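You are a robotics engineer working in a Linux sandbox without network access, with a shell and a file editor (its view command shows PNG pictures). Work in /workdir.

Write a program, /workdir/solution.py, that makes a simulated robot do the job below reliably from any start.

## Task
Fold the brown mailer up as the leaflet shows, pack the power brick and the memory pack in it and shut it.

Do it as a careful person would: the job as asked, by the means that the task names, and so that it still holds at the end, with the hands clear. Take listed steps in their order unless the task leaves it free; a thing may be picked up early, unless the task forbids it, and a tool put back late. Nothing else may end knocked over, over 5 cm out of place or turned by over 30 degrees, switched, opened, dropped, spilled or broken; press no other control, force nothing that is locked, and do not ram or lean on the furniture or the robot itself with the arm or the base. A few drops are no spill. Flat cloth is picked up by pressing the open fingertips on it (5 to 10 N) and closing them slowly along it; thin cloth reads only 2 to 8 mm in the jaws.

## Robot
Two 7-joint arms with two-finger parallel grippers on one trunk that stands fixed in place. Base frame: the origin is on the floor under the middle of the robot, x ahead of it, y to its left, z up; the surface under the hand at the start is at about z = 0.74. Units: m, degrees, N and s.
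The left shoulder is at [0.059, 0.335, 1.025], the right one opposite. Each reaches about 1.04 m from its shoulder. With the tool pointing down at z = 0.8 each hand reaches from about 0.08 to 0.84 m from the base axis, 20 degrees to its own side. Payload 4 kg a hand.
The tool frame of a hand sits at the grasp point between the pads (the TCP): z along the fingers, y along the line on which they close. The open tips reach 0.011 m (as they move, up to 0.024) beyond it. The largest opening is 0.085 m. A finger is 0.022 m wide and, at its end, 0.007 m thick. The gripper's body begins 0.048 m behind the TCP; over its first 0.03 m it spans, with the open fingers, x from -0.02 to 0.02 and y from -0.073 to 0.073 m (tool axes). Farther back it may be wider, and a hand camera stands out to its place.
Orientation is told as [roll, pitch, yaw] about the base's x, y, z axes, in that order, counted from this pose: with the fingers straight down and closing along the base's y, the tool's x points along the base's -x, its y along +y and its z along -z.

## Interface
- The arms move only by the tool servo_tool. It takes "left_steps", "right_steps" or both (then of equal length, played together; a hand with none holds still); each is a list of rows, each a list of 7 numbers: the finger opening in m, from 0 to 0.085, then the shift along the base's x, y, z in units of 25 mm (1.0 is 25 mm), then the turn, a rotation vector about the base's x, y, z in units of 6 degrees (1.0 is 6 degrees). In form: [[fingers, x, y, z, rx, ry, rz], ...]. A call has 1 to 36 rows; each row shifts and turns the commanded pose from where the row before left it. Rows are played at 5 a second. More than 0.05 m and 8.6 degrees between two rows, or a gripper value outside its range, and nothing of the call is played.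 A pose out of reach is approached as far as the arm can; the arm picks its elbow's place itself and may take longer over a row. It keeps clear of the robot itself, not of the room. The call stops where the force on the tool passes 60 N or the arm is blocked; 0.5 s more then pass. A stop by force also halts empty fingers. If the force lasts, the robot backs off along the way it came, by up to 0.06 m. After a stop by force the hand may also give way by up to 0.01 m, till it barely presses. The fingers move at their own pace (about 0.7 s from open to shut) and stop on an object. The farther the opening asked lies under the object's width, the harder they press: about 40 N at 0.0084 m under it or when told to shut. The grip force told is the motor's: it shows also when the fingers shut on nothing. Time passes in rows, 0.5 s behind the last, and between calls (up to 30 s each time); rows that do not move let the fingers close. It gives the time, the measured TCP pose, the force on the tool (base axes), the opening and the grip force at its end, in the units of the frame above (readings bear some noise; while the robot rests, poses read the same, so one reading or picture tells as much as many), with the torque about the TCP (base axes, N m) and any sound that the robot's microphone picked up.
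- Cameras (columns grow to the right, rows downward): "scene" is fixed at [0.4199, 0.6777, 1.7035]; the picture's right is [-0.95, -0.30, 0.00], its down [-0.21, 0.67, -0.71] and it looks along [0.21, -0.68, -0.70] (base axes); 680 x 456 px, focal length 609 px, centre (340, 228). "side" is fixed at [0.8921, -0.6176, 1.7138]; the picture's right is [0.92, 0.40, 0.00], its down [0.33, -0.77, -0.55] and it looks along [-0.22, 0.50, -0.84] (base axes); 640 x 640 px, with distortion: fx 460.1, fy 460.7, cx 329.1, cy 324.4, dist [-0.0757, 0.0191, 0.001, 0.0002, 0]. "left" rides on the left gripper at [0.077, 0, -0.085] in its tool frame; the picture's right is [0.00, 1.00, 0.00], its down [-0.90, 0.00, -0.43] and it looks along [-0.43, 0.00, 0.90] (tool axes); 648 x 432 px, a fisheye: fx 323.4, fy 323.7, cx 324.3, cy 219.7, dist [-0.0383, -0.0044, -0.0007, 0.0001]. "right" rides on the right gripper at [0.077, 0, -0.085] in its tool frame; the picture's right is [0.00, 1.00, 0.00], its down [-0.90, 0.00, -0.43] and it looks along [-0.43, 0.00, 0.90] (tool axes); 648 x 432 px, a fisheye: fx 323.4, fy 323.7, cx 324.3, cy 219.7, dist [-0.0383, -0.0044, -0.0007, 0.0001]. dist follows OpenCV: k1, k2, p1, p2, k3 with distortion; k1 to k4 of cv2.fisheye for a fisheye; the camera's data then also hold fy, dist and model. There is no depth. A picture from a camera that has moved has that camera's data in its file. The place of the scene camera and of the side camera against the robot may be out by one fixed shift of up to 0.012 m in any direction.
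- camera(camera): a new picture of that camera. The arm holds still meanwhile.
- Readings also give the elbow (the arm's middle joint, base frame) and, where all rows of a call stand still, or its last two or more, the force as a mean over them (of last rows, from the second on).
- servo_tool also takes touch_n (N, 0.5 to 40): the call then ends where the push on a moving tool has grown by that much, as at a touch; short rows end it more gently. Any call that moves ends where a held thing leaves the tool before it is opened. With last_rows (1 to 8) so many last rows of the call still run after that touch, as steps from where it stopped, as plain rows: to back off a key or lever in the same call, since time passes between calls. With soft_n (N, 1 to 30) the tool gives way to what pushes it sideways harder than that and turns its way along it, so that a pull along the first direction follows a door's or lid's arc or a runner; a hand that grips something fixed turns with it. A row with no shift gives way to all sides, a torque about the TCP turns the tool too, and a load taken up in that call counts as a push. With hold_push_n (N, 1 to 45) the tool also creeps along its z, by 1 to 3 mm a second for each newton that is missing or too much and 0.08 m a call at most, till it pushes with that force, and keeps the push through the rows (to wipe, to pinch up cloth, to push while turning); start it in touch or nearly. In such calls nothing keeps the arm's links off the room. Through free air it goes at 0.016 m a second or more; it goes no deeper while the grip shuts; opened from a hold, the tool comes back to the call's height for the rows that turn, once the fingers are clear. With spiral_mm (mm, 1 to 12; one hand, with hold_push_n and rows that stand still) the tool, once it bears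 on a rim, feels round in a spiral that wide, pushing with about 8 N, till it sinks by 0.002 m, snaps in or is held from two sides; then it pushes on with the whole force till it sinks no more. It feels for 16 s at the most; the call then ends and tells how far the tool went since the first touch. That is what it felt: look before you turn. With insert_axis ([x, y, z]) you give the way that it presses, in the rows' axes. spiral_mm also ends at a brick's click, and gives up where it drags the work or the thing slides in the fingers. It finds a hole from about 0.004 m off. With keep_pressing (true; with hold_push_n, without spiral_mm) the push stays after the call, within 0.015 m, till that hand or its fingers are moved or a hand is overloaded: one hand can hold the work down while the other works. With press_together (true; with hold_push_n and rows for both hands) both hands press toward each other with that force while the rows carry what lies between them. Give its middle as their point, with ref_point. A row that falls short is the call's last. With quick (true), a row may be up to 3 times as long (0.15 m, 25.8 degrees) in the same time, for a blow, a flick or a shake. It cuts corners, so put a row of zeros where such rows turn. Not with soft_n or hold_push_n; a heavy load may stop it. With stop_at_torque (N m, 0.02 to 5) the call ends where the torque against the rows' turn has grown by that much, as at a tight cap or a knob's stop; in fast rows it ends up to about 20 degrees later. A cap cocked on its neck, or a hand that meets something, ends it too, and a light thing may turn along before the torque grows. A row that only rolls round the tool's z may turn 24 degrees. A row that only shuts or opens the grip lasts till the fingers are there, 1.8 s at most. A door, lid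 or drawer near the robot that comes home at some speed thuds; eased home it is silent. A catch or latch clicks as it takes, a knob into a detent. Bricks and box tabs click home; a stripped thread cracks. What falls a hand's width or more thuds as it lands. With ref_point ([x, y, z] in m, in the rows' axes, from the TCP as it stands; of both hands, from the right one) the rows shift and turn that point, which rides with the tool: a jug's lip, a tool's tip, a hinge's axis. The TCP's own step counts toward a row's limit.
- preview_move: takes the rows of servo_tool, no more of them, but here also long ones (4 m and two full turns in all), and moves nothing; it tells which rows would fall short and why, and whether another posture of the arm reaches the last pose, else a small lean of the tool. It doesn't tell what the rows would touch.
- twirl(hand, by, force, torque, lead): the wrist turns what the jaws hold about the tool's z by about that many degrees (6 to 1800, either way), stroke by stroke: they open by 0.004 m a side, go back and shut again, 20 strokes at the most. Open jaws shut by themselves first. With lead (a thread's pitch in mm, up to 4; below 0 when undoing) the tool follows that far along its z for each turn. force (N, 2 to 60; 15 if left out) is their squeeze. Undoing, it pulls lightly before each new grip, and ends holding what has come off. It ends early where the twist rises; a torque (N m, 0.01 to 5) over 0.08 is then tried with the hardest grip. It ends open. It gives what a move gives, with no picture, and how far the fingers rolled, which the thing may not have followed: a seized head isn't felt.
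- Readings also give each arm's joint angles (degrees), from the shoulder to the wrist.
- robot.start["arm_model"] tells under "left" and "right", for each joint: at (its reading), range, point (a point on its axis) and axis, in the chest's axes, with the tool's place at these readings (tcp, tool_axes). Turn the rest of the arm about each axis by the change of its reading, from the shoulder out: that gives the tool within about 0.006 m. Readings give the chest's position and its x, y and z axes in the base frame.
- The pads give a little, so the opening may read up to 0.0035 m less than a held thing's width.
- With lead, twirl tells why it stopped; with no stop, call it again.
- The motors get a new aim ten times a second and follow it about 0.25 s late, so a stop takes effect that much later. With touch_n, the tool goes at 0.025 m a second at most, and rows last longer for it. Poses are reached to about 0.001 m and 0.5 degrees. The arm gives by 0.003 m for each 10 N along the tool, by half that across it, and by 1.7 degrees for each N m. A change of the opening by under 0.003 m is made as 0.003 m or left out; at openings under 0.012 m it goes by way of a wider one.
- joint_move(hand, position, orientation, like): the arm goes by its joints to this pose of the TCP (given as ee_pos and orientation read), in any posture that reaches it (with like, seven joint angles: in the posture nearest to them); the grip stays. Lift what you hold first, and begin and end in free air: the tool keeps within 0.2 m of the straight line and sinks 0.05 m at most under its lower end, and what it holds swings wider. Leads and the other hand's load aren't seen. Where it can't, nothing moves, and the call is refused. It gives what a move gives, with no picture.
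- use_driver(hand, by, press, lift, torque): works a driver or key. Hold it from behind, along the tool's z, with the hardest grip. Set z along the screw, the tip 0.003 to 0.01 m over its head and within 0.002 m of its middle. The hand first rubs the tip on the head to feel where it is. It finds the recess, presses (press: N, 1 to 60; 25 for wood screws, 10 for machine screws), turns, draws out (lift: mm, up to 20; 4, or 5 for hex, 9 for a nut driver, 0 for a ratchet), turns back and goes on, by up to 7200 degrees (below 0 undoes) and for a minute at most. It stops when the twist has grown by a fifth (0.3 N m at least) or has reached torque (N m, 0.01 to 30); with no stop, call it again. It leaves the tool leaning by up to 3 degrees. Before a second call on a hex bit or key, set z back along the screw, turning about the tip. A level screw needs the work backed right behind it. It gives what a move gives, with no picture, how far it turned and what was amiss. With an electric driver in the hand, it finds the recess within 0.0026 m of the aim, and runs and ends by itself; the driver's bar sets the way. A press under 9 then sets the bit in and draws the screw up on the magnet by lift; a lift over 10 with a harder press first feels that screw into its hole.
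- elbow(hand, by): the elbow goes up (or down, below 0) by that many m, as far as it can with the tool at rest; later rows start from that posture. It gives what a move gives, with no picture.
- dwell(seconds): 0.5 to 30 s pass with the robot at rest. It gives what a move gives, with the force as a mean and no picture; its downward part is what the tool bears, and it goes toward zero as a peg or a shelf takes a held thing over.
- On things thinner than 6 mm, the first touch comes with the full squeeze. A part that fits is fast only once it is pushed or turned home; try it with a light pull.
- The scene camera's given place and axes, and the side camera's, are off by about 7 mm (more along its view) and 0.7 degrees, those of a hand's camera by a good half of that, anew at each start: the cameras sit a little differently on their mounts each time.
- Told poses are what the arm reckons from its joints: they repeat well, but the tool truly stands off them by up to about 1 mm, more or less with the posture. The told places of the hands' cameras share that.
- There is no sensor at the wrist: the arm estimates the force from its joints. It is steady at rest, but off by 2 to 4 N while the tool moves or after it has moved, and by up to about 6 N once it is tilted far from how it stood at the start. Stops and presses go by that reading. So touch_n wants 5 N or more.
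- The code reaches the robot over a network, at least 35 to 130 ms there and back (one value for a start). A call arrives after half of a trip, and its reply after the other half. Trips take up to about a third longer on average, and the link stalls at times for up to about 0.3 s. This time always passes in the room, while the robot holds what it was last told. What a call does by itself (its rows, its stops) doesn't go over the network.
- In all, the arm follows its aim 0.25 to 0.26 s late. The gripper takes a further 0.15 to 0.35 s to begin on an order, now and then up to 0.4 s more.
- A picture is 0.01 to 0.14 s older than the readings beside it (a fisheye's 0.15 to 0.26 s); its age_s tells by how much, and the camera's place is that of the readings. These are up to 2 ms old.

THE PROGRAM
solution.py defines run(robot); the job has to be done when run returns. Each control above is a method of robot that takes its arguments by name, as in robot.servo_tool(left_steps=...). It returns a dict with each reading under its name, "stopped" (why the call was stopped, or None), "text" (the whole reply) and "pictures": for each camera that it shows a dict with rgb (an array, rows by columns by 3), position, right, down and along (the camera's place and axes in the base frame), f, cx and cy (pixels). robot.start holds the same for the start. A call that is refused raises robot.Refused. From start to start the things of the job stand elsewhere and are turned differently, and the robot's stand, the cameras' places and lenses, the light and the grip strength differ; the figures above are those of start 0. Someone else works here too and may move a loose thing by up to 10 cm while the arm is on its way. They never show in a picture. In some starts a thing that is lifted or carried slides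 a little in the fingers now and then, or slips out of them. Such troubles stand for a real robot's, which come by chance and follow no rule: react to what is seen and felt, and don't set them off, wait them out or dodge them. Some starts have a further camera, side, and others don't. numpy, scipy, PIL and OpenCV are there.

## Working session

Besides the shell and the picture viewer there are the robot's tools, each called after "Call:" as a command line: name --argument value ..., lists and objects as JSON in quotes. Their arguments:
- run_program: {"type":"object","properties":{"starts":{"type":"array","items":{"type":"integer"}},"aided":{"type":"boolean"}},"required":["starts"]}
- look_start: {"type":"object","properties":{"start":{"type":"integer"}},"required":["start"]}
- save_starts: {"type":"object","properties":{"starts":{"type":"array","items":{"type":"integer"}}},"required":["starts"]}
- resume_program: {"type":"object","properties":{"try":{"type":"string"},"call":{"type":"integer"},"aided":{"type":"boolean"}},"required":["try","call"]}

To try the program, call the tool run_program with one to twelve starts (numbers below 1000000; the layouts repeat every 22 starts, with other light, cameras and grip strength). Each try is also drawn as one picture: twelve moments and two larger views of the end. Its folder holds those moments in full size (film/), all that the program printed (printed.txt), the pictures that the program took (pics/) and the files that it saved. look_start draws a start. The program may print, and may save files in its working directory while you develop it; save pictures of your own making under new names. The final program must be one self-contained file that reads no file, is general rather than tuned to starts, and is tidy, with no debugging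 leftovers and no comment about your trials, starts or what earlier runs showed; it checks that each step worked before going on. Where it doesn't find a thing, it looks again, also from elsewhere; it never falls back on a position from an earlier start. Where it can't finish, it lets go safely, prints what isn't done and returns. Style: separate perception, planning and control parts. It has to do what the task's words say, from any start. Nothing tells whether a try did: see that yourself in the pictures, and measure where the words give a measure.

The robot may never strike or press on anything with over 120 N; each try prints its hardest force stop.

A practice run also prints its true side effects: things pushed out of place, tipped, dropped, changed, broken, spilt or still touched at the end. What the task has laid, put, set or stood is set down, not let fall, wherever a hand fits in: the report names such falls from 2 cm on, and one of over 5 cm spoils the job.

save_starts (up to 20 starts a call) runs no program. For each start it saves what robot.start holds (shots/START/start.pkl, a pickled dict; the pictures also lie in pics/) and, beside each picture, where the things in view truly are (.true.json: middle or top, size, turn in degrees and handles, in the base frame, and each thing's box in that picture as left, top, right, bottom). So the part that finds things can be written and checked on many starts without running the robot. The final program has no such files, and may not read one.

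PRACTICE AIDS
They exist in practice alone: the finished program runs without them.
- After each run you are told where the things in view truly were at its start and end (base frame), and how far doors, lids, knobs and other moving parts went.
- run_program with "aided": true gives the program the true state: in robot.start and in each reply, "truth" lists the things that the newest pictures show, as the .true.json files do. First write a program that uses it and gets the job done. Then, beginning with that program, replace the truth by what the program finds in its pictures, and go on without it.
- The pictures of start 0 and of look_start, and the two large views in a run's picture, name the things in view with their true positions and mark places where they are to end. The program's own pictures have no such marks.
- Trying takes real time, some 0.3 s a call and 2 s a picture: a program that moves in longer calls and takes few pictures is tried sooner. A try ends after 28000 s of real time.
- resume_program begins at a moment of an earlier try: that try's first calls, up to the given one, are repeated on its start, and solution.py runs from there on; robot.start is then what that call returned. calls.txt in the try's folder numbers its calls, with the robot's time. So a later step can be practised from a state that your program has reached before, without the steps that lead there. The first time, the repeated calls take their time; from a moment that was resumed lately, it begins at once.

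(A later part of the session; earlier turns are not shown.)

```bash
cd /workdir; for k in 6 10; do grep -v "hardest press\|stops so far" runs/051_start$k/log.txt | cut -c1-200 | grep -B3 -A7 "REFUSED"; done;  grep -v "hardest press\|stops so far" runs/051_start10/log.txt | cut -c1-200 | sed -n '/sliding the/,/raising the front/p' | grep -v "item\|servo [LR][0-9]*([^L^R]*$"; grep -B2 -A1 "leant" runs/051_start6/log.txt | grep -v "hardest\|stops" | cut -c1-150 | head -30
```

```text
  look (413.0,39.3,-91.0) front=78
##### raising the back wall real 329s
== plan_carry {'goal': (494, 0, 0)} {'left': (None, 100), 'right': ([32, 2, 6, 112, 13, 48, -34], 26)}
   REFUSED joint_move it found no way there; nothing moved
>>> Trying again: it found no way there; nothing moved
[145] 298s servo L5(-271,25,270) f[0,-1,-1] g0 | (412.8,39.4,-91.2)
[146] 299s servo R5(188,34,270) f[0,-1,0] g0 | 
  look (412.8,39.4,-91.2) front=78
== plan_carry {'goal': (494, 0, 0)} {'left': (None, 100), 'right': ([38, 3, 3, 110, 16, 49, -44], 24)}
[149] 305s joint R0(189,33,270) f[-1,-1,0] g0 | 
[150] 309s servo R16(0,-82,103) f[0,-1,2] g46 | 
  item power brick [0.663, 0.588, 0.752] -112.0  ERR [+1.0 -2.5 +1.0] [0.75 0.46] 
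##### raising the front wall real 266s
== plan_front_wall {} {'left': (None, 100), 'right': ([-28, 52, -102, 98, 72, 89, -75], 51)}
   REFUSED joint_move it found no way there; nothing moved
>>> Trying again: it found no way there; nothing moved
[106] 232s servo L4(-231,31,270) f[0,0,2] g0 | 
[107] 234s servo R4(229,39,270) f[1,0,0] g0 | 
  look (504.7,40.3,-91.0) 
== plan_front_wall {} {'left': (None, 100), 'right': ([-28, 52, -102, 98, 72, 90, -75], 53)}
[110] 239s joint R0(229,39,269) f[0,-1,1] g0 | 
[111] 243s servo L17(-27,29,18) f[-1,2,0] g0 | (504.6,40.4,-91.4)
##### sliding the blank to the table's edge real 62s
== plan_parking {'place': (663, 588, -112), 'heading': 0, 'lean': 0, 'flip': 0} {'left': (None, 100), 'right': (None, 100)}
  look (573.9,-13.4,120.9) 
== <lambda> {} {'left': (None, 91), 'right': (None, 100)}
[42] 91s servo L14(173,83,7) f[-1,0,0] g0 R14(-173,-81,10) f[-2,0,0] g0 | (574.0,-13.2,121.0)
[43] 93s servo L4(167,74,-0) f[-1,-1,1] g0 R4(-166,-75,2) f[-2,-1,1] g0 | (574.0,-13.4,120.9)
[44] 96s servo L13(163,74,-0) f[1,1,2] g0 R13(-164,-85,3) f[-2,-1,0] g0 | (590.0,26.8,119.0)
[45] 98s servo L7(169,78,131) f[1,0,0] g0 R7(-169,-89,135) f[0,-1,2] g0 | (590.4,26.0,119.3)
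  look (590.4,26.0,119.3) 
== <lambda> {} {'left': (None, 90), 'right': (None, 92)}
[50] 108s servo L14(173,82,8) f[1,-2,0] g0 R14(-173,-82,12) f[-2,0,0] g0 | 
[51] 110s servo L4(167,76,-0) f[3,-1,3] g0 R4(-166,-75,3) f[0,0,3] g0 | 
[52] 113s servo L13(164,74,-0) f[-2,1,3] g0 R13(-164,-83,4) f[-1,1,0] g0 | (594.4,38.0,118.0)
[53] 115s servo L7(169,79,130) f[0,-1,-1] g0 R7(-169,-87,134) f[-1,-2,0] g0 | 
  look (594.3,38.0,118.1) 
== <lambda> {} {'left': (None, 90), 'right': (None, 86)}
[58] 125s servo L14(173,82,7) f[1,-1,0] g0 R14(-172,-81,12) f[-1,-1,0] g0 | (594.4,38.0,118.0)
[59] 127s servo L4(167,76,-0) f[0,0,2] g0 R4(-167,-75,3) f[-1,-2,1] g0 | 
[60] 130s servo L13(166,74,-0) f[-2,-1,1] g0 R13(-164,-84,4) f[-1,1,3] g0 | (597.6,45.0,116.9)
[61] 132s servo L7(170,79,130) f[-1,-1,0] g0 R7(-168,-89,134) f[-1,-1,1] g0 | 
  look (597.7,44.9,116.8) 
== <lambda> {} {'left': (None, 92), 'right': (None, 87)}
[66] 142s servo L13(172,82,7) f[0,-1,2] g0 R13(-173,-81,12) f[0,-2,2] g0 | (597.6,45.0,116.9)
[67] 144s servo L4(167,74,-1) f[1,2,4] g0 R4(-166,-75,3) f[-3,-1,2] g0 | 
[68] 147s servo L13(167,74,-1) f[0,2,4] g0 R13(-164,-78,4) f[-1,1,3] g0 | (599.2,46.0,116.1)
[69] 149s servo L7(172,78,130) f[0,-1,0] g0 R7(-168,-84,134) f[-1,-2,0] g0 | 
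  look (599.3,46.0,116.1) 
== <lambda> {} {'left': (None, 89), 'right': (None, 73)}
[74] 159s servo L13(173,82,8) f[-1,-1,1] g0 R13(-173,-81,12) f[1,-1,1] g0 | (599.2,46.0,116.1)
[75] 161s servo L4(167,75,-0) f[2,1,2] g0 R4(-166,-76,3) f[0,-4,3] g0 | 
[76] 164s servo L13(164,82,-0) f[0,-4,4] g0 R13(-164,-79,5) f[-2,1,4] g0 | (593.0,58.8,127.0)
[77] 166s servo L7(168,87,130) f[-1,1,2] g0 R7(-169,-83,135) f[0,-1,0] g0 | 
  look (593.0,58.7,126.9) 
== <lambda> {} {'left': (None, 87), 'right': (None, 87)}
[82] 177s servo L13(177,-78,8) f[-1,0,1] g0 R13(-105,264,8) f[0,-2,2] g0 | (593.1,58.9,127.1)
[83] 178s servo L4(171,-73,-0) f[3,-3,3] g0 R4(-99,258,-0) f[-2,3,4] g0 | 
[84] 184s servo L25(168,-70,-1) f[-1,-4,4] g0 R25(-122,242,-0) f[3,3,4] g0 | (584.8,82.2,170.9)
[85] 186s servo L7(173,-73,130) f[0,-1,0] g0 R7(-128,246,130) f[-1,0,1] g0 | (584.6,82.4,170.8)
  look (584.7,82.4,170.9) 
== <lambda> {} {'left': (None, 100), 'right': (None, 87)}
[90] 196s servo L13(-178,-78,12) f[0,1,2] g0 R13(105,264,7) f[-1,1,2] g0 | (584.5,82.3,171.0)
[91] 197s servo L4(-170,-71,4) f[-1,-1,1] g0 R4(99,257,-0) f[1,2,0] g0 | 
[92] 202s servo L24(-169,-74,-0) f[-1,0,0] g0 R24(99,257,-0) f[1,-1,0] g0 | (552.3,77.4,-156.4)
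[93] 204s servo L7(-174,-78,131) f[-1,-1,0] g0 R7(104,261,131) f[-2,-1,-2] g0 | 
  look (552.4,77.4,-156.4) 
== <lambda> {} {'left': (None, 82), 'right': (None, 94)}
[98] 214s servo L15(-178,-78,8) f[-1,0,2] g0 R15(174,83,8) f[0,1,1] g0 | 
[99] 216s servo L4(-171,-71,-1) f[-1,0,3] g0 R4(167,75,-0) f[3,5,4] g0 | 
[100] 221s servo L25(-168,-75,-0) f[-4,2,6] g0 R25(164,80,-0) f[3,-1,5] g0 | (504.6,40.4,-91.4)
[101] 223s servo L7(-172,-80,130) f[0,1,-2] g0 R7(169,84,130) f[0,3,-1] g0 | 
  look (504.7,40.3,-91.0) 
##### raising the front wall real 266s
[208] 444s servo R12(128,30,28) f[0,-1,-2] g0 | RBE=84
[209] 445s servo R3(200,24,89) f[0,-2,-2] g0 | 
   ! the right upper arm leant on something, up to 25 N
[210] 449s servo R17(148,-96,6) f[0,-1,-2] g0 | (551.4,64.8,-89.7)
   ! the right upper arm leant on something, up to 35 N
[211] 453s servo R18(67,-32,27) f[0,0,1] g0 | front=75 RFE=147
--
[246] 540s servo L2(-3,-66,48) f[-1,0,-2] g3 | (547.8,66.2,-88.3) front=66 LO=4 tilt10
[247] 544s servo R18(282,2,130) f[0,-1,-2] g0 | (548.2,65.8,-88.3) LBE=91 tilt9
   ! the right upper arm leant on something, up to 72 N
--
[251] 551s servo R5(331,-7,183) f[0,-1,-2] g0 | 
   ! the right upper arm leant on something, up to 64 N
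```

```bash
cd /workdir && ls parts dev runs | head -120 && wc -l parts/*.py dev/*.py
```

```text
dev:
__pycache__
build.py
cam.py
data.py
dry.py
fake.py
geo.py
grid.py
joints.py
kin.py
last.sh
lib.py
margins.py
model.py
mont.py
ops.py
ops_bak1.py
plot.py
sheet.py
sol.py
summ.py
t_survey.py
tables.json
tail.py

parts:
0_geometry.py
1_perception.py
2_planning.py
3_items.py
4_control.py
5_job.py

runs:
003_start0
004_start0
005_start0
006_start0
007_start0
008_start0
009_start0
010_start0
011_start0
012_start0
013_start0
014_start0
015_start0
016_start0
017_start0
018_start0
019_start0
020_start0
021_start0
022_start0
023_start0
024_start0
025_start0
026_start0
027_start0
028_start0
029_start0
030_start0
031_start0
032_start0
033_start0
034_start0
035_start0
036_start0
037_start0
038_start0
039_start0
040_start0
041_start0
042_start0
043_start0
044_start0
045_start0
046_start0
047_start0
048_start0
049_start0
050_start0
050_start1
050_start10
050_start2
050_start3
050_start4
050_start5
050_start6
050_start7
050_start8
050_start9
051_start0
051_start10
051_start4
051_start6
   318 parts/0_geometry.py
   372 parts/1_perception.py
   629 parts/2_planning.py
   140 parts/3_items.py
   143 parts/4_control.py
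   258 parts/5_job.py
     8 dev/build.py
    26 dev/cam.py
    17 dev/data.py
    91 dev/dry.py
    38 dev/fake.py
    19 dev/geo.py
    12 dev/grid.py
    10 dev/joints.py
    42 dev/kin.py
   158 dev/lib.py
    24 dev/margins.py
    79 dev/model.py
    22 dev/mont.py
   296 dev/ops.py
   122 dev/ops_bak1.py
    26 dev/plot.py
    12 dev/sheet.py
  1978 dev/sol.py
     8 dev/summ.py
    16 dev/t_survey.py
   116 dev/tail.py
  4980 total
```

```bash
cd /workdir && cat parts/0_geometry.py
```

```text
"""Fold the brown mailer, pack the power brick and the memory pack in it and shut it.

Lengths are in millimetres and angles in degrees.  The mailer's own frame has its origin under
the middle of the bottom panel, X along the long side and Y toward the lid.

Parts: geometry (what hands and mailer look like), perception (where things are), planning
(which paths to take), control (playing them on the robot) and the job that ties them together.
"""
import re
from contextlib import suppress
from functools import partial
from typing import NamedTuple

import cv2
import numpy as np
from scipy import ndimage
from scipy.spatial.transform import Rotation


# ======================================================================================
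# Geometry
# ======================================================================================

TABLE_TOP = 740.0
CARD = 2.8
HANDS = ("left", "right")
SIDE = {"left": -1, "right": 1}
OTHER = {"left": "right", "right": "left"}
UP = np.array([0.0, 0.0, 1.0])
TOOL_DOWN = np.diag([-1.0, 1.0, -1.0])


class Trouble(Exception):
    """A step did not go as planned."""


def sin(degrees):
    return np.sin(np.radians(degrees))


def cos(degrees):
    return np.cos(np.radians(degrees))


def wrap(degrees, about=0.0):
    return (degrees - about + 180.0) % 360.0 - 180.0 + about


def bearing(vector):
    return np.degrees(np.arctan2(vector[1], vector[0]))


def rotation(vector):
    """The rotation matrix of a rotation vector given in degrees."""
    return cv2.Rodrigues(np.radians(np.asarray(vector, float)))[0]


def rotation_between(start, end):
    return Rotation.from_matrix(end @ start.T).as_rotvec(degrees=True)


def fingertip_reach(opening):
    """How far the fingertips stand beyond the tool centre point at this opening."""
    return np.sqrt(57.5 ** 2 - (opening / 2 - 5.7) ** 2) - 33.0


class Pose(NamedTuple):
    """A hand: tool centre point, attitude and jaw opening, in the base frame."""

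    point: np.ndarray
    attitude: np.ndarray
    opening: float = 0.0

    def shifted(self, vector):
        return self._replace(point=self.point + vector)

    def raised(self, height):
        return self.shifted(height * UP)

    def backed(self, distance):
        return self.shifted(-distance * self.attitude[:, 2])

    def opened(self, opening):
        return self._replace(opening=opening)


class Frame:
    """A place on the table top."""

    def __init__(self, x, y, yaw):
        self.x, self.y, self.yaw = float(x), float(y), float(yaw)
        self.origin = np.array([self.x, self.y, TABLE_TOP])
        self.axes = rotation(UP * self.yaw)

    def point(self, local):
        return self.origin + self.vector(local)

    def vector(self, local):
        return np.asarray(local, float) @ self.axes.T

    def local(self, point):
        return (np.asarray(point, float) - self.origin) @ self.axes

    def toward(self, goal, part):
        return Frame(self.x + (goal.x - self.x) * part, self.y + (goal.y - self.y) * part,
                     self.yaw + wrap(goal.yaw - self.yaw) * part)

    def near(self, other, distance, turn):
        return (np.hypot(self.x - other.x, self.y - other.y) <= distance
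                and abs(wrap(self.yaw - other.yaw)) <= turn)

    def attitude(self, heading, lean=0.0, toward=None):
        """Fingers down, the camera on the side of `heading`, the wrist leaning `toward`."""
        toward = heading if toward is None else toward
        tilt = rotation([-sin(toward) * lean, cos(toward) * lean, 0])
        return self.axes @ tilt @ rotation(UP * (heading + 180)) @ TOOL_DOWN

    def tip(self, local, attitude, opening=0.0, edge=0.0):
        """The pose that puts the fingertips' middle, or a point `edge` beside it, on `local`."""
        offset = attitude @ [edge, 0, fingertip_reach(opening)]
        return Pose(self.point(local) - offset, attitude, opening)


BASE = Frame(0, 0, 0)


def outward(hand, angle=0.0):
    """A direction in the mailer's frame, given for the right hand and mirrored for the left."""
    return 90 + SIDE[hand] * (angle - 90)


class Panel(NamedTuple):
    parent: str
    hinge: tuple
    axis: tuple
    outline: np.ndarray


def blank_panels():
    """The panels of the flat blank, each hinged on its parent; folding up counts positive."""
    def symmetric(half):
        return half + [(-x, y) for x, y in half[::-1]]

    corner = [(62 + 25 * cos(a), 285.5 + 25 * sin(a)) for a in (0, 22.5, 45, 67.5, 90)]
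    ear = [(100, 64.5), (154, 64.5), (158.2, 70), (158.2, 112.5), (133.7, 126), (100, 128.5)]
    wing = [(92.2, 131.5), (112, 138), (122, 144.5), (132, 154), (141.7, 168), (151, 182),
            (151, 220), (92.2, 241.5)]
    front = [(0, -119.4), (7, -122.3), (10, -129.4), (100, -129.4), (100, -61.4)]
    panels = {
        "bottom": (None, (0, 0), (1, 0), symmetric([(103.3, -61.4), (103.3, 61.4)])),
        "front": ("bottom", (0, -61.4), (-1, 0), symmetric(front)[:-1]),
        "back": ("bottom", (0, 61.4), (1, 0), symmetric([(100, 61.4), (100, 129.5)])),
        "lid": ("back", (0, 129.5), (1, 0), symmetric([(92.2, 129.5), (92.2, 249)])),
        "flap": ("lid", (0, 249), (1, 0), symmetric([(87, 249)] + corner)),
    }
    for hand, side in SIDE.items():
        for name, parent, hinge, outline in (
            ("front ear", "front", 100, [(x, -y) for x, y in ear]),
            ("back ear", "back", 100, ear),
            ("wing", "lid", 92.2, wing),
            ("outer", "bottom", 103.3, [(103.3, -63), (171.3, -63), (171.3, 63), (103.3, 63)]),
            ("top", f"{hand} outer", 171.3,
             [(171.3, -59.6), (178.3, -59.6), (178.3, 59.6), (171.3, 59.6)]),
            ("inner", f"{hand} top", 178.3,
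             [(178.3, -59.6), (245.3, -56.6), (245.3, 56.6), (178.3, 59.6)]),
        ):
            panels[f"{hand} {name}"] = (parent, (side * hinge, 0), (0, -side),
                                        [(side * x, y) for x, y in outline])
    return {name: Panel(parent, hinge, axis, np.array(outline, float))
            for name, (parent, hinge, axis, outline) in panels.items()}


PANELS = blank_panels()


def placement(panel, angles):
    """Rotation and shift that take a panel's middle plane from the flat blank to its place."""
    parent, hinge, axis, _ = PANELS[panel]
    if parent is None:
        return np.eye(3), UP * CARD / 2
    turn, shift = placement(parent, angles)
    fold, pivot = rotation(np.r_[axis, 0] * angles.get(panel, 0.0)), np.r_[hinge, 0]
    return turn @ fold, turn @ (pivot - fold @ pivot) + shift


def on_panel(panel, angles, x, y, z=0.0):
    turn, shift = placement(panel, angles)
    return turn @ [x, y, z] + shift


def outer_face(panel, angles, x, y):
    """A point on the side of a panel that lay on the table, and that side's normal."""
    turn, shift = placement(panel, angles)
    return turn @ [x, y, -CARD / 2] + shift, -turn[:, 2]


class Mailer(NamedTuple):
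    """Where the mailer lies and how far each panel is folded."""

    frame: Frame
    angles: dict

    def angle(self, panel):
        return self.angles.get(panel, 0.0)

    def folded(self, angles):
        return Mailer(self.frame, {**self.angles, **angles})

    def at(self, frame):
        return Mailer(frame, self.angles)

    def outlines(self):
        """Each panel's outline in the base frame."""
        outlines = {}
        for name, panel in PANELS.items():
            turn, shift = placement(name, self.angles)
            outlines[name] = self.frame.point(panel.outline @ turn[:, :2].T + shift)
        return outlines


class Item(NamedTuple):
    """A thing to be packed; `frame` is where it was last seen."""

    name: str
    colour: str
    length: float
    width: float
    height: float
    frame: Frame = None

    def at(self, frame):
        return self._replace(frame=frame)

    def corners(self, z=0.0):
        return self.frame.point([(x * self.length / 2, y * self.width / 2, z)
                                 for x, y in ((1, 1), (-1, 1), (-1, -1), (1, -1))])


BRICK = Item("power brick", "black", 96, 42, 24)
MEMORY = Item("memory pack", "teal", 90, 52, 18)
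ITEMS = (MEMORY, BRICK)


class Table(NamedTuple):
    """The free part of the table top: from its front edge to the leaflet, and end to end."""

    front: float
    back: float
    right: float
    left: float


CAMERA_PLACE = np.array([77.0, 0.0, -85.0])
SHOULDER = {hand: np.array([59.0, -335.0 * SIDE[hand], 1025.0]) for hand in HANDS}
WRIST_BEHIND = 286.0


def wrist_from_shoulder(hand, pose):
    return pose.backed(WRIST_BEHIND).point - SHOULDER[hand]


class Arm:
    """Kinematics of one arm, for many postures at once."""

    def __init__(self, model, chest, chest_axes):
        self.zero = np.array(model["at"], float)
        self.limits = np.array(model["range"], float)
        self.points = 1000 * (np.array(model["point"]) @ chest_axes + chest)
        self.axes = np.array(model["axis"]) @ chest_axes
        self.axes /= np.linalg.norm(self.axes, axis=1, keepdims=True)
        self.cross = np.cross(np.eye(3), self.axes[:, None])
        self.tool = 1000 * (np.array(model["tcp"]) @ chest_axes + chest)
        self.attitude = (np.array(model["tool_axes"]) @ chest_axes).T

    def forward(self, postures):
        """Tool points, tool attitudes, joint points and joint axes."""
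        change = (postures - self.zero)[:, :, None, None]
        turns = np.eye(3) + sin(change) * self.cross + (1 - cos(change)) * (self.cross @ self.cross)
        turn, shift = np.tile(np.eye(3), (len(postures), 1, 1)), np.zeros((len(postures), 3))
        points, axes = [], []
        for joint, (point, axis) in enumerate(zip(self.points, self.axes)):
            points.append(turn @ point + shift)
            axes.append(turn @ axis)
            turn = turn @ turns[:, joint]
            shift = points[-1] - turn @ point
        return (turn @ self.tool + shift, turn @ self.attitude,
                np.stack(points, 1), np.stack(axes, 1))

    def linearised(self, postures, pose):
        """Jacobians, what is missing to `pose` (a radian counts 300 mm), and joint points."""
        tool, attitude, points, axes = self.forward(postures)
        twist = Rotation.from_matrix(pose.attitude @ attitude.transpose(0, 2, 1)).as_rotvec()
        jacobian = np.concatenate([np.cross(axes, tool[:, None] - points), 300 * axes], 2)
        return jacobian.transpose(0, 2, 1), np.c_[pose.point - tool, 300 * twist], points

    def follow(self, postures, pose, rounds=3):
        """The least joint motion to `pose`, as the servo takes it; also the miss and the joints."""
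        for _ in range(rounds):
            jacobian, missing, _ = self.linearised(postures, pose)
            square = jacobian @ jacobian.transpose(0, 2, 1) + 100 * np.eye(6)
            step = jacobian.transpose(0, 2, 1) @ np.linalg.solve(square, missing[..., None])
            step = np.degrees(step[..., 0])
            step /= np.maximum(1, np.abs(step).max(1, keepdims=True) / 20)
            postures = np.clip(postures + step, *self.limits.T)
        _, missing, points = self.linearised(postures, pose)
        return postures, np.linalg.norm(missing, axis=1), points

    def swivels(self, posture, pose, steps=9):
        """The postures that reach `pose` with the elbow swung to either side, in order."""
        middle = self.follow(np.array([posture], float), pose, 40)[0]
        chains, ends, ways = [middle], np.repeat(middle, 2, 0), None
        for _ in range(steps):
            idle = np.linalg.svd(self.linearised(ends, pose)[0])[2][:, -1]
            ways = idle[:1] * [[1], [-1]] if ways is None else ways
            ways = idle * np.sign(np.sum(idle * ways, 1, keepdims=True))
            ends = self.follow(ends + 18 * ways, pose, 4)[0]
            chains = [ends[:1]] + chains + [ends[1:]]
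        return np.vstack(chains)
```

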